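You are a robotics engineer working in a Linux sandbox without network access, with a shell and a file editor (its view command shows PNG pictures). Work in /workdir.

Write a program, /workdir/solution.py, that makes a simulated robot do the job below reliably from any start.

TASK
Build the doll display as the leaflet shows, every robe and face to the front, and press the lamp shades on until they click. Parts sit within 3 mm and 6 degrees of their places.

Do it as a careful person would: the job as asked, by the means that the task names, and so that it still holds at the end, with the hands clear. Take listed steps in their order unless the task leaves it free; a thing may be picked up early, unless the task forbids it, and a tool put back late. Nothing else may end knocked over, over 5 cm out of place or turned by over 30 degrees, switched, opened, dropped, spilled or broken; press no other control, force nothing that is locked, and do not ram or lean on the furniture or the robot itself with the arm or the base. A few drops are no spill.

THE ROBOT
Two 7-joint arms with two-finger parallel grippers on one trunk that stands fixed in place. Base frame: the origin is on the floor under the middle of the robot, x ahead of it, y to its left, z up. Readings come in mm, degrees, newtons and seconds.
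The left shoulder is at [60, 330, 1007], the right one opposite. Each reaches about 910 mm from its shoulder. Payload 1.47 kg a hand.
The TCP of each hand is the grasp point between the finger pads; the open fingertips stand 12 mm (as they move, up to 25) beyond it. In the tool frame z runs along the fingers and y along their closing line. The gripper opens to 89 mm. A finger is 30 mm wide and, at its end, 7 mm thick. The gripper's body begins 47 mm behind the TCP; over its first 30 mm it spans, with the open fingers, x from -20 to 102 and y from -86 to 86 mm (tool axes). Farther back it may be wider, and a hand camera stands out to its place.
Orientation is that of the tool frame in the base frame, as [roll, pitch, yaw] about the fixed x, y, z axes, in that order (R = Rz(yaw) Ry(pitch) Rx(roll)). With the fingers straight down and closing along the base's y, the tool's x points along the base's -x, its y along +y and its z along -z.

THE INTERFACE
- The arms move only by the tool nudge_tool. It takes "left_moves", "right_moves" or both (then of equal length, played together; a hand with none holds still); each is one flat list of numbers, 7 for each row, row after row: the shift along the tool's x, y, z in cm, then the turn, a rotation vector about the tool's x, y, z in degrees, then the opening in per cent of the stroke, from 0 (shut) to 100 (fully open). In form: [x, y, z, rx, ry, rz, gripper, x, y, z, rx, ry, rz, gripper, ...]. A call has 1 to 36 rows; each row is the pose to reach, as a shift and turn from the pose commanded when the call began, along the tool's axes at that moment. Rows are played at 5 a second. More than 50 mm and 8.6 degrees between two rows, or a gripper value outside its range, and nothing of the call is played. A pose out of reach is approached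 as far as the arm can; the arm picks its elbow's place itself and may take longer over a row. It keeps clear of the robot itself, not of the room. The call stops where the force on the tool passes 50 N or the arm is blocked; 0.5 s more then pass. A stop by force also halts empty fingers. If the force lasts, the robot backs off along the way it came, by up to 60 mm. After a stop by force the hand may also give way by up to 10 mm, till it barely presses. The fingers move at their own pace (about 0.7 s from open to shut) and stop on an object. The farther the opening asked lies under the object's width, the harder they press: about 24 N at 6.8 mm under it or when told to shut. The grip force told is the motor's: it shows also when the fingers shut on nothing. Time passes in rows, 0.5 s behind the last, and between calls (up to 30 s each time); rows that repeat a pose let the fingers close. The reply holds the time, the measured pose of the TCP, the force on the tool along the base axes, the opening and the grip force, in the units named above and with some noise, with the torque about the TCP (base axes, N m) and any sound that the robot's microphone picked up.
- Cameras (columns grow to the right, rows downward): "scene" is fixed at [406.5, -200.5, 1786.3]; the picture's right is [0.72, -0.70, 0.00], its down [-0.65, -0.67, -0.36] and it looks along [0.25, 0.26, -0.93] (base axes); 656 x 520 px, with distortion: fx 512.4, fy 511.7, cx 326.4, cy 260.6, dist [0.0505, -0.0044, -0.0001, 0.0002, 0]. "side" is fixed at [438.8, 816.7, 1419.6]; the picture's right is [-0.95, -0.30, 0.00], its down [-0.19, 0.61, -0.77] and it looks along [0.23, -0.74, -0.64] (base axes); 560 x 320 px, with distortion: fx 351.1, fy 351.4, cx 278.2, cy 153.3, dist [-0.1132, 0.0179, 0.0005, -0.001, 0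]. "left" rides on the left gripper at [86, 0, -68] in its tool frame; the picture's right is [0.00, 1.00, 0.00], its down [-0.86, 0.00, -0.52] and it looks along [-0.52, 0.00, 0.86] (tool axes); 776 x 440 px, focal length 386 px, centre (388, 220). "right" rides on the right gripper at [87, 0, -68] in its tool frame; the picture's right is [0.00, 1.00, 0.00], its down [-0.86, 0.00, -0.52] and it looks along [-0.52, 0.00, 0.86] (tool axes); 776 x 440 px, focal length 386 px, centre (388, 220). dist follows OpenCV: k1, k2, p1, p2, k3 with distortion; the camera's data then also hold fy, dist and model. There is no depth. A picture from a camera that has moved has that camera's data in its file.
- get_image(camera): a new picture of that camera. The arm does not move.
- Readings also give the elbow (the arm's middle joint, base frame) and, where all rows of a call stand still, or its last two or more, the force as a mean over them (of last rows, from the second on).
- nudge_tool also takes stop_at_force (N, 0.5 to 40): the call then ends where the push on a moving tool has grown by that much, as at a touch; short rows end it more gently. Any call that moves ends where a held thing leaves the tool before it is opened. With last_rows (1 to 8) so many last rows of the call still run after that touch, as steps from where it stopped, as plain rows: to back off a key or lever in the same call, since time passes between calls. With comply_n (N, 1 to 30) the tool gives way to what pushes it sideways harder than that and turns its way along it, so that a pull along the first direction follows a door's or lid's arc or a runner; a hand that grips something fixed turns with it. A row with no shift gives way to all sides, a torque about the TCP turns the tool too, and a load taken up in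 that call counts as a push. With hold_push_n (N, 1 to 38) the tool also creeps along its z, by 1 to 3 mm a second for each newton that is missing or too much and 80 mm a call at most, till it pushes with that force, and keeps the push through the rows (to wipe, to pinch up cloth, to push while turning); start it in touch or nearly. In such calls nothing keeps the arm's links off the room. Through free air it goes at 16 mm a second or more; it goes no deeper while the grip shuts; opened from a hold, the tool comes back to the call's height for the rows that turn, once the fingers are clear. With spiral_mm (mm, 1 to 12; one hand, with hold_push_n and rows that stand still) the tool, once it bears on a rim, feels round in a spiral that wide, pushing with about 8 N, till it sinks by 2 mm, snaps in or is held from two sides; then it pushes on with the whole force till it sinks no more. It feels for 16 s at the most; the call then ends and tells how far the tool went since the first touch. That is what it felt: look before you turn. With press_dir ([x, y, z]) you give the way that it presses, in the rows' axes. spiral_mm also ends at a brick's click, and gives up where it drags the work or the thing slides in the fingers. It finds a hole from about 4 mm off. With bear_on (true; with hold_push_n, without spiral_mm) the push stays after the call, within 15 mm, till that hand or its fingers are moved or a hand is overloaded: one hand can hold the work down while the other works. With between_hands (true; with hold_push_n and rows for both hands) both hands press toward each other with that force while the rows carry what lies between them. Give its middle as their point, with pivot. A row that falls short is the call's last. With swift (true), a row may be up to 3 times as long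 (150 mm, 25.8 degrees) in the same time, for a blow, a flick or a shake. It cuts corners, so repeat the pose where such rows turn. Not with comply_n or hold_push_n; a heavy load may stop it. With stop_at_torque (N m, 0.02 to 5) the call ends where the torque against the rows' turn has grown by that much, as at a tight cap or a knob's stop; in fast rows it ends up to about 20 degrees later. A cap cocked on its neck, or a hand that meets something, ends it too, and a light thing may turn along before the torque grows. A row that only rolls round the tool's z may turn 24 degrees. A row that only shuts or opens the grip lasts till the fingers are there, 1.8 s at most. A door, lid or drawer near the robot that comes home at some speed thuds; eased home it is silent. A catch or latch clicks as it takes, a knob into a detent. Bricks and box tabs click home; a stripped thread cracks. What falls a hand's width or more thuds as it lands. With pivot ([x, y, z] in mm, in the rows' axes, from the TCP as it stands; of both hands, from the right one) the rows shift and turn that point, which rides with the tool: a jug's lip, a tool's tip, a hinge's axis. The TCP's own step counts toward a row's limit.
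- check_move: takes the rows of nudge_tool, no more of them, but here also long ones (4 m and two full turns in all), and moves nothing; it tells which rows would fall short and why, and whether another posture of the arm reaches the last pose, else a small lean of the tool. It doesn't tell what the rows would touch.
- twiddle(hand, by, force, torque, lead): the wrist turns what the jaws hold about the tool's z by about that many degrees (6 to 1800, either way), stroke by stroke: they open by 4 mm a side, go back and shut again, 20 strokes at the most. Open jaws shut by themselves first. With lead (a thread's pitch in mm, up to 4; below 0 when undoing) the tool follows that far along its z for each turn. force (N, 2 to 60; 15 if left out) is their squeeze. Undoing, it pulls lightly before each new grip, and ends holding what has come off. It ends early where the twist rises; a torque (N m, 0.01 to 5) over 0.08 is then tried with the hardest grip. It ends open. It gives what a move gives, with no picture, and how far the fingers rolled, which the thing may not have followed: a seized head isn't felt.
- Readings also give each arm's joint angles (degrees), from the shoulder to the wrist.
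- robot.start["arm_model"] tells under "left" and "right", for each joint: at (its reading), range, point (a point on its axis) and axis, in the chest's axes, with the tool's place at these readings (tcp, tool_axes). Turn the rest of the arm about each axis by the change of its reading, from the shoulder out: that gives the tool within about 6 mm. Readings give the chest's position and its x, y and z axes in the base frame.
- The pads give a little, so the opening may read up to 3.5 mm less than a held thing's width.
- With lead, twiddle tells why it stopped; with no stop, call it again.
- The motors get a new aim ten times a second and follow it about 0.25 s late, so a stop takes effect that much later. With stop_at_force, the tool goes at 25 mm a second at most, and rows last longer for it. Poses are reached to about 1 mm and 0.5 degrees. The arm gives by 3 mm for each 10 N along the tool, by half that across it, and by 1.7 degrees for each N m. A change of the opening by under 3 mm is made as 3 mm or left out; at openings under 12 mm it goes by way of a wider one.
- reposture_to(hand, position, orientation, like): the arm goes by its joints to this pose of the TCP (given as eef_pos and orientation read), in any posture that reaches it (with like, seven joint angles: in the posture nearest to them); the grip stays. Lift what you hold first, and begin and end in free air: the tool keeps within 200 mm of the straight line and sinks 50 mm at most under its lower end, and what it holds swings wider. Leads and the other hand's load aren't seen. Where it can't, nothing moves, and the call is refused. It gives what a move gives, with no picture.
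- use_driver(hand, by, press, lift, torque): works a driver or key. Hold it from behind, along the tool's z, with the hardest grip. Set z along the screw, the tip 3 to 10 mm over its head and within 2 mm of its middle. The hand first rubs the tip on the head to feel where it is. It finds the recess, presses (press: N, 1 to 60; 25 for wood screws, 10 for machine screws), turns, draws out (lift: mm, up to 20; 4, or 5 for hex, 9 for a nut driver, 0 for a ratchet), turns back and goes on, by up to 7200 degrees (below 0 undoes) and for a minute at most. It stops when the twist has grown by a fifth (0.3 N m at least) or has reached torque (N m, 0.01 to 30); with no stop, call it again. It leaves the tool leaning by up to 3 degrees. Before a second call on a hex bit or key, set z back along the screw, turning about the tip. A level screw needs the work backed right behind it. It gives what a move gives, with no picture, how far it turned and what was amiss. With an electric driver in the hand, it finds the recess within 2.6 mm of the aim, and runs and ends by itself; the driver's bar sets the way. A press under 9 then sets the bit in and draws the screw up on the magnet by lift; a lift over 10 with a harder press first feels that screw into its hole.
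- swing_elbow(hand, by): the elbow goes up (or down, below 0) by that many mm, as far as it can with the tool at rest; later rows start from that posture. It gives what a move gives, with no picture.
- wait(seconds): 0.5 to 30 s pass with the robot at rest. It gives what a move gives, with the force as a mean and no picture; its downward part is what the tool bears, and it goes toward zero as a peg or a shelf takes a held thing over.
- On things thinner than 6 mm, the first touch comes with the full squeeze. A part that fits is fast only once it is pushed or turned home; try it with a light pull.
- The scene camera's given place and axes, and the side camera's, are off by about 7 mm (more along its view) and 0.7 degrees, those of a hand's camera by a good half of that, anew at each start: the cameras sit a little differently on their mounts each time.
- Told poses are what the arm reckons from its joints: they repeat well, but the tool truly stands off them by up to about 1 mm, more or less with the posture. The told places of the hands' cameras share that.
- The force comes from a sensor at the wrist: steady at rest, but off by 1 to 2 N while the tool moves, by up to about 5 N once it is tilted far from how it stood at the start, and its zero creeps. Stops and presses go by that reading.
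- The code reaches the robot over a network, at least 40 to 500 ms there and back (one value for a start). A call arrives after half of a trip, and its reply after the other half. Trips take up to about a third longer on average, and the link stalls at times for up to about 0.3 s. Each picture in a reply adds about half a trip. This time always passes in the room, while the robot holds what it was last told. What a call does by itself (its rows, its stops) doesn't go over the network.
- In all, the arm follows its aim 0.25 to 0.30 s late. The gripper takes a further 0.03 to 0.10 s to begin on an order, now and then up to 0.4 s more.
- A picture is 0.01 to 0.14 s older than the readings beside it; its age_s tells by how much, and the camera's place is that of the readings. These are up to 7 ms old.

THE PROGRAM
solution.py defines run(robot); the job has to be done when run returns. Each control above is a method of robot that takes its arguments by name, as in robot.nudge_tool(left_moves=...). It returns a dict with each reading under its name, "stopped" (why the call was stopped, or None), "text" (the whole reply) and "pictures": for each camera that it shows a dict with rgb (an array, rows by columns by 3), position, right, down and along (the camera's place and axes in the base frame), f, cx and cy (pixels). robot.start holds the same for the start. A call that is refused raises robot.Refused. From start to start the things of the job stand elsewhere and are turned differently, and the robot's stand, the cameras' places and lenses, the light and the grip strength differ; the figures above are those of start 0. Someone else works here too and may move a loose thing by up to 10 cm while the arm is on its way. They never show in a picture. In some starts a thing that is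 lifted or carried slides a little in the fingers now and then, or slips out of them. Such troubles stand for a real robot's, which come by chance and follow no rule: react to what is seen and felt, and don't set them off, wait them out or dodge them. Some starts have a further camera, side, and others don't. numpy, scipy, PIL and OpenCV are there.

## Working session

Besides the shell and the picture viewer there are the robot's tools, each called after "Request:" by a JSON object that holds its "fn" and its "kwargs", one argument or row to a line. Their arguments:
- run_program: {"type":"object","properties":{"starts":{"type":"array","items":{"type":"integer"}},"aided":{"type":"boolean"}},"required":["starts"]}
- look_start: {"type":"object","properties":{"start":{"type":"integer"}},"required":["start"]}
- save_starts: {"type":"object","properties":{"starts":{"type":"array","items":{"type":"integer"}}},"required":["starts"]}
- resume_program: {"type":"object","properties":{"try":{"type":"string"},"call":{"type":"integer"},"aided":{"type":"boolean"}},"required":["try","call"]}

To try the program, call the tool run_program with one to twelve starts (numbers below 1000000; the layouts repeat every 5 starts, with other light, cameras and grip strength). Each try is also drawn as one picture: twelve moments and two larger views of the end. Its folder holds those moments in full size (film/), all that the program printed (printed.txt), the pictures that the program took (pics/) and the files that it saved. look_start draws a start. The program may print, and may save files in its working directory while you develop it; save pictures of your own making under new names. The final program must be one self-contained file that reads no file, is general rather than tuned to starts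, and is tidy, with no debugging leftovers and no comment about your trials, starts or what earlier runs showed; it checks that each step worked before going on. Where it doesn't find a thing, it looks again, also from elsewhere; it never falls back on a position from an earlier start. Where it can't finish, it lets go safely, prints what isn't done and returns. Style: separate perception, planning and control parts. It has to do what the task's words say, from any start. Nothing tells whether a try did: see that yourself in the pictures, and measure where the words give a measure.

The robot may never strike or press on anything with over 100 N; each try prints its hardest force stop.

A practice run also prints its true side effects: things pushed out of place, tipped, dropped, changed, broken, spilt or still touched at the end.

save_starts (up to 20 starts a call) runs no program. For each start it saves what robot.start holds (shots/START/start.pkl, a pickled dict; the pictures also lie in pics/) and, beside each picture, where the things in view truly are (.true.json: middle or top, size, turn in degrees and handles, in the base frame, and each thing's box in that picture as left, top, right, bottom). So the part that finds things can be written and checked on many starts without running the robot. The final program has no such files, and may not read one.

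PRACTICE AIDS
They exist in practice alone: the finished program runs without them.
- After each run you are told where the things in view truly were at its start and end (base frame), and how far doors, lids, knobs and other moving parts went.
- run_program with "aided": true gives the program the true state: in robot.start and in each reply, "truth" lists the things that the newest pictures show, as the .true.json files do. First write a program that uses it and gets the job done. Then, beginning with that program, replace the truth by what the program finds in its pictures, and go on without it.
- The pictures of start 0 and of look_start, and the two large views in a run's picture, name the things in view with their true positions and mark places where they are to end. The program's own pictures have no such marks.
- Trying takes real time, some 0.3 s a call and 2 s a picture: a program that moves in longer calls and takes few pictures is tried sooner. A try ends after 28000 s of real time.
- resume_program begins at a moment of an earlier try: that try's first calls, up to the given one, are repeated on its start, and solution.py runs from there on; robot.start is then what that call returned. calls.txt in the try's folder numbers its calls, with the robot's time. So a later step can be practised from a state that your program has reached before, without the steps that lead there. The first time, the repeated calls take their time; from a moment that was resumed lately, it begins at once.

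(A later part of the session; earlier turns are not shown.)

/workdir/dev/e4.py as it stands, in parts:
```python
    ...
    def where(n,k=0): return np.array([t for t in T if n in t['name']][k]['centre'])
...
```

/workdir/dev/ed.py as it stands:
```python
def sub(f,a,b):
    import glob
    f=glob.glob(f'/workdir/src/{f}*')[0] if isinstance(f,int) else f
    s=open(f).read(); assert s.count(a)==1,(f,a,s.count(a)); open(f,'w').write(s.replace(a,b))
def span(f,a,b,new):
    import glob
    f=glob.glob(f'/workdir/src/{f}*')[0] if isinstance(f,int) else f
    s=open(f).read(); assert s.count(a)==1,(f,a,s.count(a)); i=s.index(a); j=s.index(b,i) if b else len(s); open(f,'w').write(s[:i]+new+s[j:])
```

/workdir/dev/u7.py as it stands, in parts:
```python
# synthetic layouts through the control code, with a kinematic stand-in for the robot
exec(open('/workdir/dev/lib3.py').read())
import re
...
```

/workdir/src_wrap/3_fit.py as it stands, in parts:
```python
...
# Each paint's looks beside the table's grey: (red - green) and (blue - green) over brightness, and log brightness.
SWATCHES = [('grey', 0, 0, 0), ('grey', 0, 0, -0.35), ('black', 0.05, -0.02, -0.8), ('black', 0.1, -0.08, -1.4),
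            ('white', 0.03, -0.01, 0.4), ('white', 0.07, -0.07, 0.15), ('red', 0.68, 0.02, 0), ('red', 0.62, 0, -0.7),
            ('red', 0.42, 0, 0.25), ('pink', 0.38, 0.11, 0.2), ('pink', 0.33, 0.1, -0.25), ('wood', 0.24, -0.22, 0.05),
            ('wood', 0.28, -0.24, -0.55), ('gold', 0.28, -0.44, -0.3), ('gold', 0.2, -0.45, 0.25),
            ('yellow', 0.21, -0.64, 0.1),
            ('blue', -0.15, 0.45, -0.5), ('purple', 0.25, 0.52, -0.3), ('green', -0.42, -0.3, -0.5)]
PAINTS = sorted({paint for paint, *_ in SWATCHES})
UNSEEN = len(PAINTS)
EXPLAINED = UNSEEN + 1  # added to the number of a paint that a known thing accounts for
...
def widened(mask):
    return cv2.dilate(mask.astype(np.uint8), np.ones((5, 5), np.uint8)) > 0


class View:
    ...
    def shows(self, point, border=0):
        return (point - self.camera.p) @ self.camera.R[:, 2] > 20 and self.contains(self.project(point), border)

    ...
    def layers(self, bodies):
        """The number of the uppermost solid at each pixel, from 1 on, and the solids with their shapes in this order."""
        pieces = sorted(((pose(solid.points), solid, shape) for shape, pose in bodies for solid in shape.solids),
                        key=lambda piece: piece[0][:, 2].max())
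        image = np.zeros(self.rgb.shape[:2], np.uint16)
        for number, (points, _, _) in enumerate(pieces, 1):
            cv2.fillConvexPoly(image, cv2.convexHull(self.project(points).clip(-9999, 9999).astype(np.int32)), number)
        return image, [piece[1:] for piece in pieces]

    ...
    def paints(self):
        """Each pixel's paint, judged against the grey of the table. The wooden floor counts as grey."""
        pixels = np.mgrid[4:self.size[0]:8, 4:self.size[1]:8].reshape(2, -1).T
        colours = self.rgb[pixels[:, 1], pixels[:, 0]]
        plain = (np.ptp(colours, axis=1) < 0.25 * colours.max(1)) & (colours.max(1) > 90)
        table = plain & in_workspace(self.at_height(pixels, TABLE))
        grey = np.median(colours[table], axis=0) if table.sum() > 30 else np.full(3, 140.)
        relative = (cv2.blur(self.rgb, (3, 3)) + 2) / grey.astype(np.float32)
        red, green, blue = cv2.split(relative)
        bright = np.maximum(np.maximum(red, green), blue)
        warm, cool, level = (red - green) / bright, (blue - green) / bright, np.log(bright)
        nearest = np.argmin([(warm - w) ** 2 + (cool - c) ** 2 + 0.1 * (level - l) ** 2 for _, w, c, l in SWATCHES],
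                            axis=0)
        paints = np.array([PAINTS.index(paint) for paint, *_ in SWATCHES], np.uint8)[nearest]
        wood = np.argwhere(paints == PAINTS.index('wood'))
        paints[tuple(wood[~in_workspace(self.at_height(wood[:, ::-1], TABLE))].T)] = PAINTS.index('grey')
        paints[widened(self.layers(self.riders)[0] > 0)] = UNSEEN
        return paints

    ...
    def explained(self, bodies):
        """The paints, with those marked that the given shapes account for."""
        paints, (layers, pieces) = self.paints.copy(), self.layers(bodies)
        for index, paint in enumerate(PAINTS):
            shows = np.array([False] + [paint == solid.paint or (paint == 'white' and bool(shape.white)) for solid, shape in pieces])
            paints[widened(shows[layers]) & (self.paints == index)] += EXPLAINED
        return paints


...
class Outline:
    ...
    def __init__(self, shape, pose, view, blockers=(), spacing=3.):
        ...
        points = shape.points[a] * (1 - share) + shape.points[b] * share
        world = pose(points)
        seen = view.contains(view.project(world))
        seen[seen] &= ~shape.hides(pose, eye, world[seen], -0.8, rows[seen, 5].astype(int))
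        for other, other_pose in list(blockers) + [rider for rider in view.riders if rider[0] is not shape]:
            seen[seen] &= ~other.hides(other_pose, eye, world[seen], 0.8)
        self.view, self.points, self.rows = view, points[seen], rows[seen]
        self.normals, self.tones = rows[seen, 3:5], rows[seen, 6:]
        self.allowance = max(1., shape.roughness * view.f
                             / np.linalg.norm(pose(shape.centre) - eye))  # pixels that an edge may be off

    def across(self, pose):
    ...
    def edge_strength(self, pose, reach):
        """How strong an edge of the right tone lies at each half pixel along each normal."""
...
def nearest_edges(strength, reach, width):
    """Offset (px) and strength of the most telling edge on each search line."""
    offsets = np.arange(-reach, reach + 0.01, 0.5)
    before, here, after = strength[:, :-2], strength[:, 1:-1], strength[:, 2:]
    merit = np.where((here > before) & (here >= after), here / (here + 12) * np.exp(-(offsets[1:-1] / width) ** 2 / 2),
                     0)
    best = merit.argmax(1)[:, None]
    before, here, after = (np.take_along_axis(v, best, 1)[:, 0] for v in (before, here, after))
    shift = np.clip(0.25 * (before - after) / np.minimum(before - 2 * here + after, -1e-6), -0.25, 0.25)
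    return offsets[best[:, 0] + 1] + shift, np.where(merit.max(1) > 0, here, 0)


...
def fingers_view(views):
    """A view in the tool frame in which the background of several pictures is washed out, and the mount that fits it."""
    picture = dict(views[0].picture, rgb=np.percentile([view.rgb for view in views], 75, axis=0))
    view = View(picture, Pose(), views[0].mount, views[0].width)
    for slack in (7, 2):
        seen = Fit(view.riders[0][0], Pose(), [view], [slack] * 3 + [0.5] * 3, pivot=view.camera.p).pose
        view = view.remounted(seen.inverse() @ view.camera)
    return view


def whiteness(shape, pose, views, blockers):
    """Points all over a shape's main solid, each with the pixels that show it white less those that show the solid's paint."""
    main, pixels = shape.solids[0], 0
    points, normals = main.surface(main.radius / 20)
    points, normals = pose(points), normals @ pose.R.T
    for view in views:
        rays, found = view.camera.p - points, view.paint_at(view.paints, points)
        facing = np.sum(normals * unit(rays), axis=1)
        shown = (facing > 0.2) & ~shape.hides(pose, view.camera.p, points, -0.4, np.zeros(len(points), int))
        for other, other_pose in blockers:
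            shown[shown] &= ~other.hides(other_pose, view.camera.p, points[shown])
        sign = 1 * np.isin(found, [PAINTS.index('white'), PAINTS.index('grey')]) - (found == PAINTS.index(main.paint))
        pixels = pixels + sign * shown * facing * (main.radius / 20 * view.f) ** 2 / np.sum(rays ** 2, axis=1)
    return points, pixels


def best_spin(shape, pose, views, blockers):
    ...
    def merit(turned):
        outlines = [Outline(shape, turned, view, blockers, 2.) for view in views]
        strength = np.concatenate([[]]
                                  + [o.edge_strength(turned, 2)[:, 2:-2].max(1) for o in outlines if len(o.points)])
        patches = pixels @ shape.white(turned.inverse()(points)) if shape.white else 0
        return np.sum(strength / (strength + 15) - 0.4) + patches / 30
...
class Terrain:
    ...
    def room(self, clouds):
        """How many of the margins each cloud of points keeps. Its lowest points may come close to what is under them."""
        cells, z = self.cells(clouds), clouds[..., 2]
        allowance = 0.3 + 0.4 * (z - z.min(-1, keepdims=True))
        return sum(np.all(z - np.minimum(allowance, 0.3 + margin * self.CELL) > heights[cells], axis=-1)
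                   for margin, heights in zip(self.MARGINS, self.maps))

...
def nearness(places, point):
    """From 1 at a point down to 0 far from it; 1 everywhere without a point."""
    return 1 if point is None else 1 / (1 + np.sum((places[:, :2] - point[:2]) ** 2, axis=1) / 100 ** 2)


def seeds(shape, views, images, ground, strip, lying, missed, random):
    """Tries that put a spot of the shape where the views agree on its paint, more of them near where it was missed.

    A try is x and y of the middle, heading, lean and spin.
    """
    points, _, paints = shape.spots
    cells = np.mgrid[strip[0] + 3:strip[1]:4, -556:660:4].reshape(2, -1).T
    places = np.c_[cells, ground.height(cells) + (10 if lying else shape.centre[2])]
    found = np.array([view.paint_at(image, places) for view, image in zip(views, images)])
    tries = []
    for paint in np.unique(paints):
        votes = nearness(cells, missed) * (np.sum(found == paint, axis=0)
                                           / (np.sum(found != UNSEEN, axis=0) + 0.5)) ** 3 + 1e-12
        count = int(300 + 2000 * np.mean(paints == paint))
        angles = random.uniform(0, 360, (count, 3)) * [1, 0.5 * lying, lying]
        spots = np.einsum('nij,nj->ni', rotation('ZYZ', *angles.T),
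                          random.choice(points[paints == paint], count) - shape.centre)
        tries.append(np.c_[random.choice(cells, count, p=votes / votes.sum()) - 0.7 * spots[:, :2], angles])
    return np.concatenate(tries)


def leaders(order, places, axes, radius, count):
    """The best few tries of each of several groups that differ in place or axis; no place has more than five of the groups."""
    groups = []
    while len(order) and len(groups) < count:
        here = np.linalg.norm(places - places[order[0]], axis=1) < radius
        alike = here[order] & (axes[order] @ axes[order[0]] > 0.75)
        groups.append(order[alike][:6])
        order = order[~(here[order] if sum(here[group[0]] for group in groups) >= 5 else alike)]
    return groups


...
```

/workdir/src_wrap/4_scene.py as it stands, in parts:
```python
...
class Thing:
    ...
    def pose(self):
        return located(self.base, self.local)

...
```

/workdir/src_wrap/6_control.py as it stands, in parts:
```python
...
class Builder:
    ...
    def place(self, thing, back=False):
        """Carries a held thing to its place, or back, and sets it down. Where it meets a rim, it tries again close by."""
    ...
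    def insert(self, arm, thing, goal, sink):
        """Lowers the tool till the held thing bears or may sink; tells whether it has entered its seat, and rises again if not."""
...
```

```bash
cd /workdir; cat > /tmp/t3.py <<'E'
import sys; sys.path.insert(0,'/workdir/dev')
from ed import *
span(3,"SWATCHES = [","PAINTS = sorted",'''SWATCHES = [('grey', 0, 0, 0), ('grey', 0, 0, -0.35), ('black', 0.05, -0.02, -0.8), ('black', 0.1, -0.08, -1.4),
            ('white', 0.03, -0.01, 0.4), ('white', 0.07, -0.07, 0.15), ('red', 0.68, 0.02, 0), ('red', 0.62, 0, -0.7),
            ('red', 0.42, 0, 0.25), ('pink', 0.38, 0.11, 0.2), ('pink', 0.33, 0.1, -0.25), ('wood', 0.24, -0.22, 0.05),
            ('wood', 0.28, -0.24, -0.55), ('gold', 0.28, -0.44, -0.3), ('gold', 0.2, -0.45, 0.25),
            ('yellow', 0.21, -0.64, 0.1), ('blue', -0.15, 0.45, -0.5), ('purple', 0.25, 0.52, -0.3),
            ('green', -0.42, -0.3, -0.5)]
''')
sub(3,"The number of the uppermost solid at each pixel, from 1 on, and the solids with their shapes in this order.","The number of the uppermost solid at each pixel, from 1 on, and the solids and shapes so numbered.")
sub(3,'''        nearest = np.argmin([(warm - w) ** 2 + (cool - c) ** 2 + 0.1 * (level - l) ** 2 for _, w, c, l in SWATCHES],
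                            axis=0)
        paints = np.array([PAINTS.index(paint) for paint, *_ in SWATCHES], np.uint8)[nearest]
''','''        distances = [(warm - w) ** 2 + (cool - c) ** 2 + 0.1 * (level - b) ** 2 for _, w, c, b in SWATCHES]
        paints = np.array([PAINTS.index(paint) for paint, *_ in SWATCHES], np.uint8)[np.argmin(distances, axis=0)]
''')
sub(3,'''            shows = np.array([False] + [paint == solid.paint or (paint == 'white' and bool(shape.white)) for solid, shape in pieces])
            paints[widened(shows[layers]) & (self.paints == index)] += EXPLAINED
''','''            shows = [paint == solid.paint or (paint == 'white' and bool(shape.white)) for solid, shape in pieces]
            paints[widened(np.array([False] + shows)[layers]) & (self.paints == index)] += EXPLAINED
''')
sub(3,'''        self.allowance = max(1., shape.roughness * view.f
                             / np.linalg.norm(pose(shape.centre) - eye))  # pixels that an edge may be off
''','''        distance = np.linalg.norm(pose(shape.centre) - eye)
        self.allowance = max(1., shape.roughness * view.f / distance)  # pixels that an edge may be off
''')
sub(3,'''    merit = np.where((here > before) & (here >= after), here / (here + 12) * np.exp(-(offsets[1:-1] / width) ** 2 / 2),
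                     0)
''','''    peak = (here > before) & (here >= after)
    merit = np.where(peak, here / (here + 12) * np.exp(-(offsets[1:-1] / width) ** 2 / 2), 0)
''')
sub(3,"A view in the tool frame in which the background of several pictures is washed out, and the mount that fits it.","A view in the tool frame that washes out the background of several, with the mount fitted to the fingers.")
sub(3,"Points all over a shape's main solid, each with the pixels that show it white less those that show the solid's paint.","Points all over a shape's main solid, each with the pixels that show it white less those in its own paint.")
sub(3,'''        strength = np.concatenate([[]]
                                  + [o.edge_strength(turned, 2)[:, 2:-2].max(1) for o in outlines if len(o.points)])
''','''        edges = [outline.edge_strength(turned, 2)[:, 2:-2].max(1) for outline in outlines if len(outline.points)]
        strength = np.concatenate([[]] + edges)
''')
sub(3,"How many of the margins each cloud of points keeps. Its lowest points may come close to what is under them.","How many of the margins each cloud of points keeps. Its lowest points may come close to the ground.")
sub(3,'''        votes = nearness(cells, missed) * (np.sum(found == paint, axis=0)
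                                           / (np.sum(found != UNSEEN, axis=0) + 0.5)) ** 3 + 1e-12
''','''        agreement = np.sum(found == paint, axis=0) / (np.sum(found != UNSEEN, axis=0) + 0.5)
        votes = nearness(cells, missed) * agreement ** 3 + 1e-12
''')
sub(3,"The best few tries of each of several groups that differ in place or axis; no place has more than five of the groups.","The best few tries of each of several groups that differ in place or axis; at most five groups to a place.")
E
python3 /tmp/t3.py; cat src/4_scene.py
```

```text
def located(base, local):
    """The pose in the room of one that is given relative to a base."""
    return local if base is None else base.pose @ local


def foot_first(pose, point):
    """A fallen leaf's pose. Its ends look alike, but it comes down on its foot, so that is the one nearer under where it fell from."""
    upended = pose @ Pose(153.8 * UP, rotation('xyz', 180, 0, 0))
    return min(pose, upended, key=lambda pose: np.hypot(*(pose.p - point)[:2]) + 3 * pose.p[2])


class Thing:
    """A thing in the room. Its pose is kept relative to its base: a thing that bears it, an arm, or None for the floor."""

    def __init__(self, name, kind, holder=None, support=None, seat=None):
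        self.name, self.kind, self.shape = name, kind, kind.shape
        self.holder, self.support, self.seat = holder, support, seat
        self.base, self.local, self.seated, self.clicked = None, None, False, False
        self.origin = None  # the base and the pose on it from which it was last lifted
        self.missed = None  # where it should have been, while it hasn't been seen again from close by

    @property
    def known(self):
        return self.local is not None and (not isinstance(self.base, Thing) or self.base.known)

    @property
    def held(self):
        return self.base is not None and not isinstance(self.base, Thing)

    @property
    def pose(self):
        return located(self.base, self.local)

    @property
    def source(self):
        """Its pose where it last rested."""
        return located(*self.origin) if self.held else self.pose

    @property
    def middle(self):
        return self.pose(self.shape.centre)

    @property
    def top(self):
        return self.pose(self.shape.points)[:, 2].max()

    @property
    def root(self):
        return self.base.root if isinstance(self.base, Thing) else self

    @property
    def home(self):
        """Where the leaflet wants it. It faces halfway between its support's front and the display's."""
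        base, front = self.support.pose, self.support.root.pose.yaw
        return Pose.upright(base(self.seat), front + wrap(base.yaw - front) / 2 * (self.support.kind.symmetry == 1))

    @property
    def turn(self):
        """How far it is turned from the leaflet's way."""
        return 0 if self.kind.symmetry == SPINS else wrap(self.pose.yaw - self.home.yaw, 360 / self.kind.symmetry)

    @property
    def entered(self):
        """Whether it sticks in its seat, all the way or not."""
        if not (self.known and self.support and self.base is self.support):
            return False
        off = self.local.p - self.seat
        return np.hypot(*off[:2]) < 3 and off[2] < self.kind.entry - 3 and self.pose.tilt < 10

    @property
    def done(self):
        fast = self.clicked or self.kind is not SHADE
        return self.entered and self.seated and fast and abs(self.turn) < 3 and self.pose.tilt < UPRIGHT

    def put(self, pose, base):
        self.base, self.local, self.seated = base, pose if base is None else base.pose.inverse() @ pose, False

    def miss(self):
        """Notes that it isn't where it should be. If it has left the fingers, its place is unknown."""
        self.missed, self.seated = self.middle if self.missed is None else self.missed, False
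        if self.held:
            self.base = self.local = None

    def seat_near(self, pose):
        """The nearest place at which it could stand properly on its base."""
        if self.base is None:
            return np.array([*pose.p[:2], TABLE])
        seats = [self.seat] if self.base is self.support else [hole.p for hole in self.base.kind.holes]
        return min(self.base.pose(seats), key=lambda seat: np.linalg.norm(seat - pose.p))

    def seen_at(self, pose):
        """Takes a measured pose. If it stands properly its height is known, and what bears it must have moved along."""
        self.put(pose, self.base)
        if self.held or pose.tilt > 3 + self.kind.play:
            return
        off = pose.p - self.seat_near(pose)
        if abs(off[2]) > 3.5 or np.hypot(*off[:2]) > 8:
            return
        tip = np.clip(-np.degrees(pose.R[2, 0]), -self.kind.play, self.kind.play)
        pose = Pose(pose.p, rotation('ZY', pose.yaw, tip))
        if self.base:
            period = 360 / self.kind.symmetry
            turn = wrap(pose.yaw - self.base.pose.yaw, period)
            if self.base is self.support:
                pose = pose @ Pose.upright((0, 0, 0), self.base.pose.yaw + turn - pose.yaw)
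            root = self.root
            root.local = root.local.shifted(off * (1, 1, 0)).turned(turn * (self.kind is STEP) * UP, pose.p)
        self.put(pose.shifted(-off[2] * UP), self.base)
        self.seated = True

    def rests_on(self, other):
        return isinstance(self.base, Thing) and (self.base is other or self.base.rests_on(other))


class Scene:
    """Where the things are, as far as the pictures have shown."""
    # The share of its edges that a thing has to show: where it is expected, elsewhere, and to end a search.
    FAIR, GOOD, SURE = 0.5, 0.6, 0.7

    def __init__(self):
        self.things = {name: Thing(name, kind) for name, kind in FIXTURES.items()}
        holes = {name: iter(kind.holes) for name, kind in FIXTURES.items()}
        for name, kind, holder, support, seat in LEAFLET:
            thing = self.things[name] = Thing(name, kind, self.things.get(holder), self.things[support], seat)
            if holder:
                thing.base, thing.local = thing.holder, next(holes[holder])
        self.dais, self.parts = self.things['dais'], [self.things[name] for name, *_ in LEAFLET]

    def bodies(self, without=None, bearing=True):
        """The shapes and poses of the known things at rest, less one of them and, unless bearing, what it bears."""
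        return [(thing.shape, thing.pose) for thing in self.things.values()
                if thing.known and not thing.root.held and thing is not without
                and (bearing or not thing.rests_on(without))]

    def held_by(self, arm):
        return next((thing for thing in self.parts if thing.base is arm), None)

    def free_holes(self, thing):
        """The poses in a thing's holder at which no other thing stands."""
        taken = [other.pose.p
                 for other in self.parts if other.known and other.base is thing.holder and other is not thing]
        holes = [thing.holder.pose @ hole for hole in thing.holder.kind.holes]
        return [hole for hole in holes if all(np.linalg.norm(p - hole.p) > 15 for p in taken)]

    def stack(self, thing):
        """A thing and all that it bears."""
        return [other for other in self.things.values() if other is thing or (other.known and other.rests_on(thing))]

    def load(self, thing, pose=Pose()):
        """A thing's shape and those of all that it bears, each with its pose."""
        return [(thing.shape, pose)] + [body for other in self.things.values() if other.base is thing and other.local
                                        for body in self.load(other, pose @ other.local)]

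    @staticmethod
    def best_views(shape, pose, views, count=4):
        """The nearest views that have a shape at this pose in sight, all from the same hand."""
        middle = pose(shape.centre)
        views = [view for view in views if view.shows(middle, -0.7 * shape.radius if shape.radius > 45 else 5)]
        views.sort(key=lambda view: np.linalg.norm(view.camera.p - middle))
        mount = max((view.mount for view in views), key=[view.mount for view in views[:count]].count, default=None)
        return [view for view in views if view.mount is mount][:count]

    def in_sight(self, thing, views):
        """Whether the views should show enough of a thing to tell where it is."""
        return sum(len(Outline(thing.shape, thing.pose, view, self.bodies(thing)).points)
                   for view in views) > 30 * max(1, thing.shape.radius / 70)

    def fit(self, thing, shape, guess, views, reach=3., rise=1., lean=0.05, method=Fit):
        """A pose near a guess: within about reach sideways, rise upward and lean in degrees."""
        turn = min(10., np.degrees(reach / shape.radius))
        if guess.tilt > 8:
            return method(shape, guess, views, [reach] * 3 + [turn, turn, 3 * turn], self.bodies(thing), guess.R)
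        slack = [reach, reach, rise, lean, max(lean, thing.kind.play), turn]
        return method(shape, guess, views, slack, self.bodies(thing), guess.R, (0, 0, 0))

    def accept(self, thing, fit, least=FAIR):
        shown = fit.score > least and fit.count >= 20
        if shown:
            thing.seen_at(fit.pose)
        return shown

    def track(self, thing, views, least=FAIR, **slack):
        """Corrects a thing's pose by the views; tells whether they show it there."""
        return self.accept(thing, self.fit(thing, thing.shape, thing.pose, views, method=simplest_fit, **slack), least)

    def track_held(self, thing, view):
        """The same for a thing in the fingers. It may slide down in them, but it can't come nearer to the camera."""
        pivot = thing.pose.inverse()(view.tool.p + 8 * view.tool.R[:, 2]) * UP
        lean = 4 if thing.shape.radius < 45 else 1
        slack = [3, 1, 3, lean, 1.5 * lean, lean]
        before = thing.pose(pivot)
        shown = self.accept(thing, simplest_fit(thing.shape, thing.pose, [view], slack, (), view.tool.R, pivot))
        away = unit(before - view.camera.p)
        thing.put(thing.pose.shifted(max(0, (before - thing.pose(pivot)) @ away) * away), thing.base)
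        return shown

    def respin(self, thing, views):
        """Finds out anew which way a small thing faces."""
        if thing.kind.symmetry < SPINS and thing.shape.radius < 45:
            thing.seen_at(best_spin(thing.shape, thing.pose, views, self.bodies(thing)))

    def merit(self, thing, shape, pose, reach, views):
        """How well the views agree with a shape near a guess (0 to 1), and the pose at which they do.

        A leaning pose counts less, and so does one by the leaflet, whose drawings look like the things.
        """
        views = self.best_views(shape, pose, views)
        if not views:
            return 0, pose
        pose = self.fit(thing, shape, pose, views, reach).pose
        if shape.marks and shape.radius < 45:
            pose = best_spin(shape, pose, views[:3], self.bodies(thing))
        fit = self.fit(thing, shape, pose, views, reach / 3)
        return fit.score * min(1., fit.count / 30) - 0.04 * (pose.tilt > 5) - 0.1 * (pose.p[0] > NEAR[1]), fit.pose

    def guesses(self, thing, shape, last, views):
        """Groups of (pose, base) at which a thing may be, each with how far it may be off; the likelier groups first."""
        if last:
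            yield [last], 2.5
        if thing.holder and thing.holder.known:
            yield [(hole, thing.holder) for hole in self.free_holes(thing)], 2.5
        if thing.origin and thing.support.known:
            yield [(thing.home, thing.support)], 2.5
        if thing.origin and thing.kind is LEAF:
            yield [(thing.home @ Pose((x, 0, 14), rotation('xyz', 0, -lean, 0)), None)
                   for x, lean in ((0, 11), (7, 16))], 5
        known, rough = self.bodies(thing), 4 + shape.radius / 15
        ground = Terrain(known if thing.support else [])
        variants = [Pose.upright((0, 0, 0), 180)] if thing.support is None else [Pose((0, y, 0)) for y in (-25, 25) if thing.kind is STEP]
        for strip in () if thing.holder else (NEAR, FAR):
            poses = propose(shape, views, known, ground, strip, False, thing.missed)
            yield [(pose @ variant, None) for pose in poses for variant in [Pose()] + variants], rough
        if thing.support:
            yield [(pose, None) for pose in propose(shape, views, known, ground, NEAR, True, thing.missed)], rough

    def find(self, thing, views):
        """Looks for a thing where it was, then all over the views; tells whether it was found."""
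        load = self.load(thing)
        shape = assembly(load) if len(load) > 1 else thing.shape
        if thing.known and not self.best_views(shape, thing.pose, views):
            return False
        last, thing.local = (thing.pose, thing.base) if thing.known else None, None
        found = [(self.GOOD, None, None)]
        for group, reach in self.guesses(thing, shape, last, views):
            found += [(*self.merit(thing, shape, pose, reach, views), base) for pose, base in group]
            merit, pose, base = max(found, key=lambda entry: entry[0])
            if merit > self.SURE and thing.missed is None and pose.tilt < 8:
                break
        if pose:
            thing.base = base
            thing.seen_at(foot_first(pose, thing.missed) if thing.kind is LEAF and thing.missed is not None else pose)
        elif last:
            thing.put(*last)
        return pose is not None

    def confirm(self, thing, views):
        """Tells whether a thing clearly still stands where it stood. Its pose changes no more than the views demand."""
        views = self.best_views(thing.shape, thing.pose, views) if thing.seated else []
        if views:
            self.respin(thing, views[:3])
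        return bool(views) and self.track(thing, views, self.SURE, reach=2.)

    def update(self, views):
        """Brings the things in sight up to date, but for the parts that are done."""
        for thing in self.things.values():
            if not (thing.root.held or thing.done or self.confirm(thing, views)):
                self.find(thing, views)
```

```bash
cd /workdir; cat src/5_plan.py
```

```text
# ------------------------------------------------------------------------------------------------ planning

CRUISE = TABLE + 250  # a hand at this height is clear of all things


class Chain:
    """Kinematics of one arm, from the model that the robot tells."""
    REACH = 644
    EASE = np.array([0.15, 0.15, 0.7, 0.0, 1.0, 0.1, 0.25])
    SEED = np.radians([0, 20, 0, 110, 0, 30, 0])
    # The wrist and the forearm as balls, whose centres lie so far along the sixth and the fifth joint's axes.
    BALLS = np.array([(-15, 0), (25, 0), (62, 0), (65, 45), (68, 90), (58, 130), (35, 170), (12, 205), (0, 240)])

    def __init__(self, start, hand):
        model = start['arm_model'][hand]
        chest, axes = np.array(start['chest position']), np.array(start['chest axes']).T
        self.at = np.radians(model['at'])
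        self.points = np.array(model['point']) @ axes.T + chest
        self.axes = unit(np.array(model['axis']) @ axes.T)
        self.tool = Pose(axes @ np.array(model['tcp']) + chest,
                         Rotation.from_matrix(axes @ np.array(model['tool_axes']).T).as_matrix())
        self.low, self.high = np.radians(model['range']).T
        self.low[3] = np.radians(28)
        self.cross = [np.cross(np.eye(3), axis) for axis in self.axes]

    def forward(self, q):
        """The tool's pose, and each joint's point and axis, at joint angles q (radians)."""
        R, t, points, axes = np.eye(3), np.zeros(3), [], []
        for point, axis, cross, angle in zip(self.points, self.axes, self.cross, q - self.at):
            points.append(R @ point + t)
            axes.append(R @ axis)
            turn = np.eye(3) + np.sin(angle) * cross + (1 - np.cos(angle)) * cross @ cross
            R, t = R @ turn, R @ (point - turn @ point) + t
        return Pose(t, R) @ self.tool, np.array(points), np.array(axes)

    def bulk(self, q):
        """Points on the wrist and the forearm, in the tool frame."""
        tool, points, axes = self.forward(q)
        centres = points[5] + self.BALLS @ [axes[5], axes[4] * np.sign(axes[4] @ (points[3] - points[5]))]
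        return tool.inverse()(centres[:, None] + 45 * FACINGS).reshape(-1, 3)

    def linearise(self, q, goal):
        """By how much the tool misses a goal (a degree counts as 5 mm), and how the joints move it."""
        tool, points, axes = self.forward(q)
        return np.r_[goal.p - tool.p,
                     5 * tool.turn_to(goal)], np.r_[np.cross(axes, tool.p - points).T, np.degrees(5) * axes.T]

    def agility(self, q):
        """How readily the tool moves in its most sluggish direction, in mm for a radian."""
        return np.linalg.svd(self.linearise(q, self.tool)[1], compute_uv=False)[-1]

    def strain(self, q):
        """Residuals that grow with an awkward posture, and their slopes."""
        margin = np.radians([25, 20, 25, 14, 25, 20, 25])
        over = np.maximum(q - self.high + margin, 0) + np.minimum(q - self.low - margin, 0)
        return np.r_[self.EASE * q, 6 * over], np.r_[np.diag(self.EASE), np.diag(6. * (over != 0))]

    def stretch(self, p, R):
        """The least distance from the shoulder to the wrist that tool poses allow."""
        x, y, z = np.einsum('...ji,...j->i...', R, self.points[0] - p)
        return np.hypot(np.hypot(x, y) - 76, z + 247)

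    def solve(self, goal):
        """The least awkward posture for a tool pose, or None."""
        if self.stretch(goal.p, goal.R) > self.REACH:
            return None
        q = self.SEED
        for _ in range(50):
            miss, slopes = self.linearise(q, goal)
            strain, bend = self.strain(q)
            damping = (0.3 + 2 * np.linalg.norm(miss)) * np.eye(7)
            step = np.linalg.solve(slopes.T @ slopes + bend.T @ bend + damping, slopes.T @ miss - bend.T @ strain)
            size = np.abs(step).max()
            q = np.clip(q + step * min(1, 0.25 / size), self.low, self.high)
            if size < 2e-3:
                break
        return q if np.linalg.norm(miss) < 1 else None

    def follow(self, q, goal):
        """The posture in which the arm arrives when rows lead its tool straight to a goal; None if it doesn't."""
        if q is None:
            return None
        start = self.forward(q)[0]
        steps = int(np.linalg.norm(self.linearise(q, goal)[0]) / 20) + 2
        for share in np.minimum(np.arange(1, steps + 3) / steps, 1):
            miss, slopes = self.linearise(q, start.toward(goal, share))
            q = q + slopes.T @ np.linalg.solve(slopes @ slopes.T + 4 * np.eye(6), miss)
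            if np.any(q < self.low) or np.any(q > self.high - 0.1):
                return None
        return q if np.linalg.norm(miss) < 1 else None


def grips_for(kind, bites, tilts):
    """The tool's poses in a thing's frame, at spin zero."""
    return [Pose((-near, 0, height), leaning(0, tilt))
            @ Pose((corner * (inset - 15), 0, inset + 1 - fingertip(kind.jaws.shut)))
            for height, near, corner, inset in bites for tilt in tilts]


def pinches(shape, pose):
    """Tool poses at which the pads meet a shape from opposite sides in any way, each with its width and what speaks against it.

    The shape's two sides are mapped in cells of 2 mm. The pads must meet much the same width whether they are a little off or not.
    """
    def covered(sides, half, lag):
        return np.maximum.accumulate(maximum_filter1d(sides, 2 * half + 1, axis=-2),
                                     axis=-1)[..., ::2, lag:lag + sides.shape[-1] - 2]

    skin = pose(np.concatenate([points for solid in shape.solids
                                for points in (solid.points, solid.surface(shape.radius / 20)[0])]))
    for R in leaning(*np.mgrid[-180:180:10, 0:61:20].reshape(2, -1)):
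        local, middle = skin @ R, pose(shape.centre) @ R
        corner = local.min(0) - (14, 0, 0)
        x, _, z = ((local - corner) // 2).astype(int).T
        sides = np.full((2, x.max() + 8, z.max() + 4), -9999.)
        np.maximum.at(sides, ([[0], [1]], x, z), np.outer((1, -1), local[:, 1]))
        inner, outer, chord = covered(sides, 6,
                                      0), covered(sides, 8, 2), covered(maximum_filter(sides[0], 5) + sides[1], 6, 0)
        doubt = outer.sum(0) - np.minimum(inner.sum(0), chord)
        for i, k in np.argwhere((doubt < 2.5) & (np.minimum(inner.sum(0), chord) > 7) & (chord < OPEN - 7)):
            width = inner[:, i, k].sum()
            at = np.array([corner[0] + 4 * i + 1, inner[0, i, k] - width / 2, corner[2] + 2 * k + 5 - fingertip(width)])
            if R[2] @ at + fingertip(width) * R[2, 2] - 13 * abs(R[2, 0]) > TABLE:
                yield Pose(R @ at, R), width, doubt[i, k] + width / 30 + abs(at[0] - middle[0]) / 12


def pointing(point, R):
    """The tool's pose at which the lower corner of the shut fingers lies at a point."""
    tips = hand_cloud(0, False)
    return Pose(point - R @ (tips[np.argmin(tips @ R[2])] * (1, 0, 1)), R)


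@dataclass
class Transfer:
    """How a thing is gripped at its start (the tool's pose is in the thing's frame), where it is let go, and how far it then sinks."""
    arm: object
    posture: np.ndarray
    jaws: Jaws
    start: Pose
    grip: Pose
    base: object
    local: Pose
    sink: float = 0

    @property
    def target(self):
        return located(self.base, self.local)

    def taking(self, pose):
        """The tool's pose for the grip when the thing turns out to be a little off its start. The hand doesn't roll with it."""
        hub = self.grip(12 * UP) * UP
        return (self.start @ self.grip).turned(self.start.turn_to(pose) * UP,
                                               self.start(hub)).shifted(pose(hub) - self.start(hub))


class Planner:
    """Chooses grips, resting places and ways through the air."""
    ROOM_MERIT = np.array([-np.inf, 0, 3, 5, 6, 6.5])

    def __init__(self, scene, arms):
        self.scene, self.arms = scene, arms
        self.latest = None  # the tool's pose that the last plan leads to first
        self.shunned = []   # such poses that didn't work out

    def rate(self, kind, jaws, pose, grips, terrain, spins=SPINS):
        """How well each arm could hold a thing at a pose, by arm, spin and grip."""
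        spins = pose.R @ rotation('xyz', 0, 0, np.arange(spins) * 360 / spins)
        R = spins[:, None] @ np.array([grip.R for grip in grips])
        p = pose.p + np.array([grip.p for grip in grips]) @ spins.transpose(0, 2, 1)
        stretch = np.array([arm.chain.stretch(p, R) for arm in self.arms])
        tilt, heading = np.degrees(np.arcsin(R[..., 2, 0].clip(-1, 1))), np.arctan2(R[..., 0, 1], -R[..., 1, 1])
        merit = -np.abs(tilt
                        - kind.tilt) / 8 - heading ** 2 / 2 - np.maximum(stretch - 590, 0) / 15 - 40 * R[..., 2, 1] ** 2
        merit -= np.maximum(stretch - Chain.REACH + 5, 0)
        merit[(stretch > Chain.REACH) | (np.abs(R[..., 2, 1]) > 0.45) | (R[..., 2, 2] > 0.1) | (tilt < -47)] = -np.inf
        for tool in self.shunned:
            merit -= 4 * ((np.linalg.norm(p - tool.p, axis=-1) < 20) & (np.sum(R * tool.R, axis=(-2, -1)) > 2.9))
        usable = np.isfinite(merit).any(0)
        cloud = np.r_[hand_cloud(jaws.open), hand_cloud(jaws.shut, False)]
        if usable.any():
            clouds = cloud @ R[usable].transpose(0, 2, 1).astype(np.float32) + p[usable, None].astype(np.float32)
            merit[:, usable] += self.ROOM_MERIT[terrain.room(clouds)]
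        return merit

    def posture(self, chain, start, end, terrain, load=np.zeros((0, 3))):
        """The posture at one tool pose from which the arm gets on best to another, with a cost; (inf, None) without any."""
        def clear(*postures):
            return all(q is not None and terrain.admits(pose(chain.bulk(q))) for q, pose in zip(postures, (start, end)))

        def overhead(pose, cloud, back=0):
            """How much reach is missing when the hand is clear above a pose, and above the last of its way there."""
            return chain.stretch(pose.p + terrain.lift(pose(cloud) + back * np.cross(pose.R[:, 1], UP)) * UP,
                                 pose.R) - chain.REACH

        first, last, hand = chain.solve(start), chain.solve(end), hand_cloud(OPEN)
        if max(overhead(start, hand), overhead(end, hand)) > 3 or not clear(first, last):
            return np.inf, None
        taut = max(0, overhead(end, np.r_[hand, load], 40) + 14) / 3
        options = [(6, first)]
        for pair in (first, chain.follow(first, end)), (chain.follow(last, start), last):
            if clear(*pair):
                options.append((max(0, 65 - min(map(chain.agility, pair))) / 8, pair[0]))
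        cost, posture = min(options, key=lambda option: option[0])
        return cost + taut, posture

    def free_spots(self, thing, R, terrain):
        """Poses for a thing, turned by R, at places on the table with room round them; the handiest first."""
        start, shape = thing.source, thing.shape
        points, normals, _ = shape.spots
        footprint = np.r_[points, points + 25 * normals] @ R.T * (1, 1, 0) + 12.5 * UP
        middle, foot = R @ shape.centre * (1, 1, 0), (shape.points @ R[2]).min() * UP
        spots = [np.array([x, y, TABLE]) for x in range(560, 760, 30) for y in range(-420, 520, 30)]
        spots = [spot for spot in spots if terrain.lift(spot - middle + footprint) < 0]
        spots.sort(key=lambda spot: np.hypot(2 * (spot[0] - 580), spot[1] - (thing.home.p[1] + start.p[1]) / 2))
        return [Pose(spot - middle - foot, R) for spot in spots]

    def destinations(self, thing, terrain):
        """Groups of places for a thing, as (base, pose, cost of each turn about its axis), the better groups first.

        Where the fingers have no room at its home, it may be let go part of the way in; a leaf between two others then leans
        forward. Failing that, it goes to where it can be gripped anew: upright or, at last, lying so that it can be stood up.
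        """
        turns, kind, home = np.abs(wrap(np.arange(SPINS), SPINS)), thing.kind, thing.home
        right = np.where(np.arange(SPINS) % (SPINS // kind.symmetry) == 0, 0, np.inf)
        groups = [[(thing.support, home, right)]]
        if kind is LEAF:
            groups += [[(thing.support, home @ Pose((0.3, 0, 8), rotation('xyz', 0, -lean, 0)), right + lean / 2)
                        for lean in (5, 6, 7)]]
        else:
            groups += [[(thing.support, home.shifted(height * UP), right + 2 * height)
                        for height in (2, kind.entry / 2)]]
        yield from groups
        places = [] if kind.keyed else [(thing.support, home, 0.5 * turns)]
        if thing.holder:
            places += [(thing.holder, Pose.upright(hole.p, hole.yaw if kind.keyed else home.yaw), right if kind.keyed
                        else 0.5 * turns)
                       for hole in self.scene.free_holes(thing)]
        else:
            places += [(None, spot, 0.5 * turns) for spot in self.free_spots(thing, home.R, terrain)[:9:3]]
        yield places
        grips, (every, first, _) = grips_for(kind, kind.flanks, [-45, -40, -35, *range(50, 95, 5)]), kind.sides

        def merit(pose):
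            return self.rate(kind, kind.jaws, pose, grips, terrain)[:, first::every].max(1)

        onward = np.max([merit(pose) for _, pose, _ in sum(groups, places)], axis=0)
        for lean in kind.repose, thing.source.tilt:
            spots = [spot for heading in range(0, 360, 60)
                     for spot in self.free_spots(thing, rotation('ZY', heading, lean), terrain)[:24:6]]
            costs = [-np.max(merit(spot) + onward) for spot in spots]
            yield [(None, spots[k], np.full(SPINS, costs[k])) for k in np.argsort(costs)[:8]]

    def holds(self, thing, terrain):
        """Sets of grips by which a thing may be taken, the usual ones first: jaws, grips, and merits by arm, spin and grip."""
        kind, pose, first_spin = thing.kind, thing.pose, np.where(np.arange(SPINS) == 0, 0, -np.inf)[:, None]
        if thing.held:
            yield thing.base.jaws, [thing.local.inverse()], np.array([first_spin - (0 if arm is thing.base else np.inf) for arm in self.arms])
            return
        bites, tilts = kind.bites, [tilt for tilt in range(-45, 70, 5) if tilt != kind.blind]
        if pose.tilt >= 30:
            bites, tilts = kind.flanks, range(-180, 180, 5)
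        grips, (every, first, cost) = grips_for(kind, bites, tilts), kind.sides
        merit = self.rate(kind, kind.jaws, pose, grips, terrain) - 2.5 * np.repeat(np.arange(len(bites)), len(tilts))
        merit[:, np.arange(SPINS) % every != first] -= cost
        usable = np.flatnonzero(np.isfinite(merit).any((0, 1)))
        yield kind.jaws, [grips[k] for k in usable], merit[..., usable]
        itself, groups, sets = Terrain([(thing.shape, pose)]), defaultdict(list), []
        for tool, width, cost in pinches(thing.shape, pose) if thing.base is None and kind.weight < 1 else ():
            groups[Jaws(2 * round(width / 2), 2 * round(width / 2) + 7)].append((pose.inverse() @ tool, cost))
        for jaws, group in groups.items():
            grips, costs = zip(*group)
            merit = self.rate(kind, jaws, pose, grips, terrain, 1) - costs
            best = [k for k in np.argsort(-merit.max((0, 1)))[:60]
                    if itself.room((pose @ grips[k])(hand_cloud(jaws.open)))][:12]
            sets.append((jaws, [grips[k] for k in best], merit[..., best] + first_spin))
        yield from sorted(sets, key=lambda entry: -entry[2].max(initial=-np.inf))[:4]

    def transfer(self, thing):
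        """The best way to bring a thing home or, where that can't be done in one go, nearer to it; None if there is none."""
        terrain = Terrain(self.scene.bodies(thing, bearing=False))
        options = (self.match(thing, *hold, places, terrain)
                   for hold in self.holds(thing, terrain) if np.isfinite(hold[2]).any()
                   for places in self.destinations(thing, terrain) if places)
        found = next(filter(None, options), None)
        self.latest = found and (found.target if thing.held else found.start) @ found.grip
        return found

    def shun(self):
        """Makes later plans keep off the tool's pose that the last one led to."""
        self.shunned += [self.latest] if self.latest else []
        self.latest = None

    def match(self, thing, jaws, grips, take, places, terrain):
        """The best transfer by one of the grips to one of the places, or None."""
        gives = [self.rate(thing.kind, jaws, pose, grips, terrain) for _, pose, _ in places]
        merit = np.array([[take + np.roll(give, -turn, axis=1) - cost for turn, cost in enumerate(costs)]
                          for give, (_, _, costs) in zip(gives, places)])
        best, found = -np.inf, None
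        for index in np.argsort(-merit, axis=None)[:40]:
            if merit.flat[index] <= best:
                break
            place, turn, arm, spin, grip = np.unravel_index(index, merit.shape)
            (base, pose, _), arm = places[place], self.arms[arm]
            grip = Pose.upright((0, 0, 0), spin * 360 / SPINS) @ grips[grip]
            target = pose @ Pose.upright((0, 0, 0), turn * 360 / SPINS)
            start, load = (target if thing.held else thing.pose) @ grip, grip.inverse()(thing.shape.points)
            cost, posture = self.posture(arm.chain, start, target @ grip, terrain, load)
            if merit.flat[index] - cost > best:
                best, sink = merit.flat[index] - cost, target.p[2] - thing.home.p[2] if base is thing.support else 0
                found = Transfer(arm, posture, jaws, thing.pose, grip, base, base.pose.inverse() @ target if base
                                 else target, sink)
        return found

    def touch(self, point):
        """An arm, its posture and the tool's pose at which the shut fingers touch a point of the display."""
        terrain, tool = Terrain(self.scene.bodies()), pointing(point, leaning(self.scene.dais.pose.yaw, 45))
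        options = [(arm, *self.posture(arm.chain, tool.shifted(30 * UP), tool, terrain)) for arm in self.arms]
        arm, _, posture = min(options, key=lambda option: option[1] + np.linalg.norm(option[0].pose.p - point) / 100)
        return arm, posture, tool

    def routes(self, arm, goal):
        """Ways over the things to a tool pose, or to as near above it as is clear; low and short ways first."""
        held = self.scene.held_by(arm)
        terrain, cloud = Terrain(self.scene.bodies()), hand_cloud(round(arm.width))
        if held:
            cloud = np.concatenate([cloud] + [pose(points) for shape, pose in self.scene.load(held, held.local)
                                              for points in (shape.points[::3], shape.spots[0])])
        start, arrival, routes = arm.pose, arm.chain.follow(arm.joints, goal), []
        clouds = [np.r_[cloud, arm.chain.bulk(q)]
                  for q in np.linspace(arm.joints, arm.joints if arrival is None else arrival, 9)]
        detours = [(x, y) for x in (580, 650) for y in range(-250, 450, 130)] if held else []
        for via in [(start.p[:2] + goal.p[:2]) / 2] + detours:
            corners = np.array([start.p[:2], via, goal.p[:2]])
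            along = np.r_[0, np.cumsum(np.linalg.norm(np.diff(corners, axis=0), axis=1) + 1e-3)]
            shares = np.linspace(0, 1, 2 + int(max(along[-1] / 22, np.linalg.norm(start.turn_to(goal)) / 5)))
            poses = [start.toward(goal, share) for share in shares]
            for pose, share in zip(poses, shares):
                pose.p[:2] = [np.interp(share * along[-1], along, coordinate) for coordinate in corners.T]
            z = maximum_filter1d([pose.p[2] + terrain.lift(pose(clouds[round(8 * share)])) for pose, share in zip(poses, shares)], 3)
            z[0], z[-1] = max(z[0], start.p[2]), max(z[-1], goal.p[2])
            z = np.maximum(np.minimum(np.maximum.accumulate(z), np.maximum.accumulate(z[::-1])[::-1]),
                           np.linspace(z[0], z[-1], len(z)))
            routes.append((z.mean() + 0.15 * along[-1],
                           [Pose((*pose.p[:2], height), pose.R) for pose, height in zip(poses, z)]))
        return [route for _, route in sorted(routes, key=lambda entry: entry[0])[:3]]

    def aloft(self, arm, pose, spare=15):
        """A tool pose over the given one that is clear of everything and leaves some of the reach to spare."""
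        held = self.scene.held_by(arm)
        pose = Pose((*pose.p[:2], max(pose.p[2], CRUISE + (held.shape.height if held else 0))), pose.R)
        for _ in range(30):
            if arm.chain.stretch(pose.p, pose.R) > Chain.REACH - spare:
                pose = pose.shifted(10 * unit((arm.chain.points[0] - pose.p) * (1, 1, 0)))
        return pose

    def perches(self, arm, pose):
        """Such poses to choose from. Leaning the hand more as it rises keeps the wrist from straightening."""
        return [self.aloft(arm, pose.turned(lean * pose.R[:, 1], pose.p), spare)
                for lean, spare in ((0, 15), (20, 15), (0, 80), (0, 160))]

    def approach(self, arm, goal, posture):
        """A pose aloft and a posture there, from which the arm comes down to a goal in a posture like the given."""
        chain, perches = arm.chain, self.perches(arm, goal)
        for perch in perches:
            there = chain.follow(posture, perch)
            back = chain.follow(there, goal)
            if back is not None and np.abs(back - posture).max() < 0.25:
                return perch, there
        there = chain.solve(perches[0])
        return perches[0], chain.SEED if there is None else there
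```

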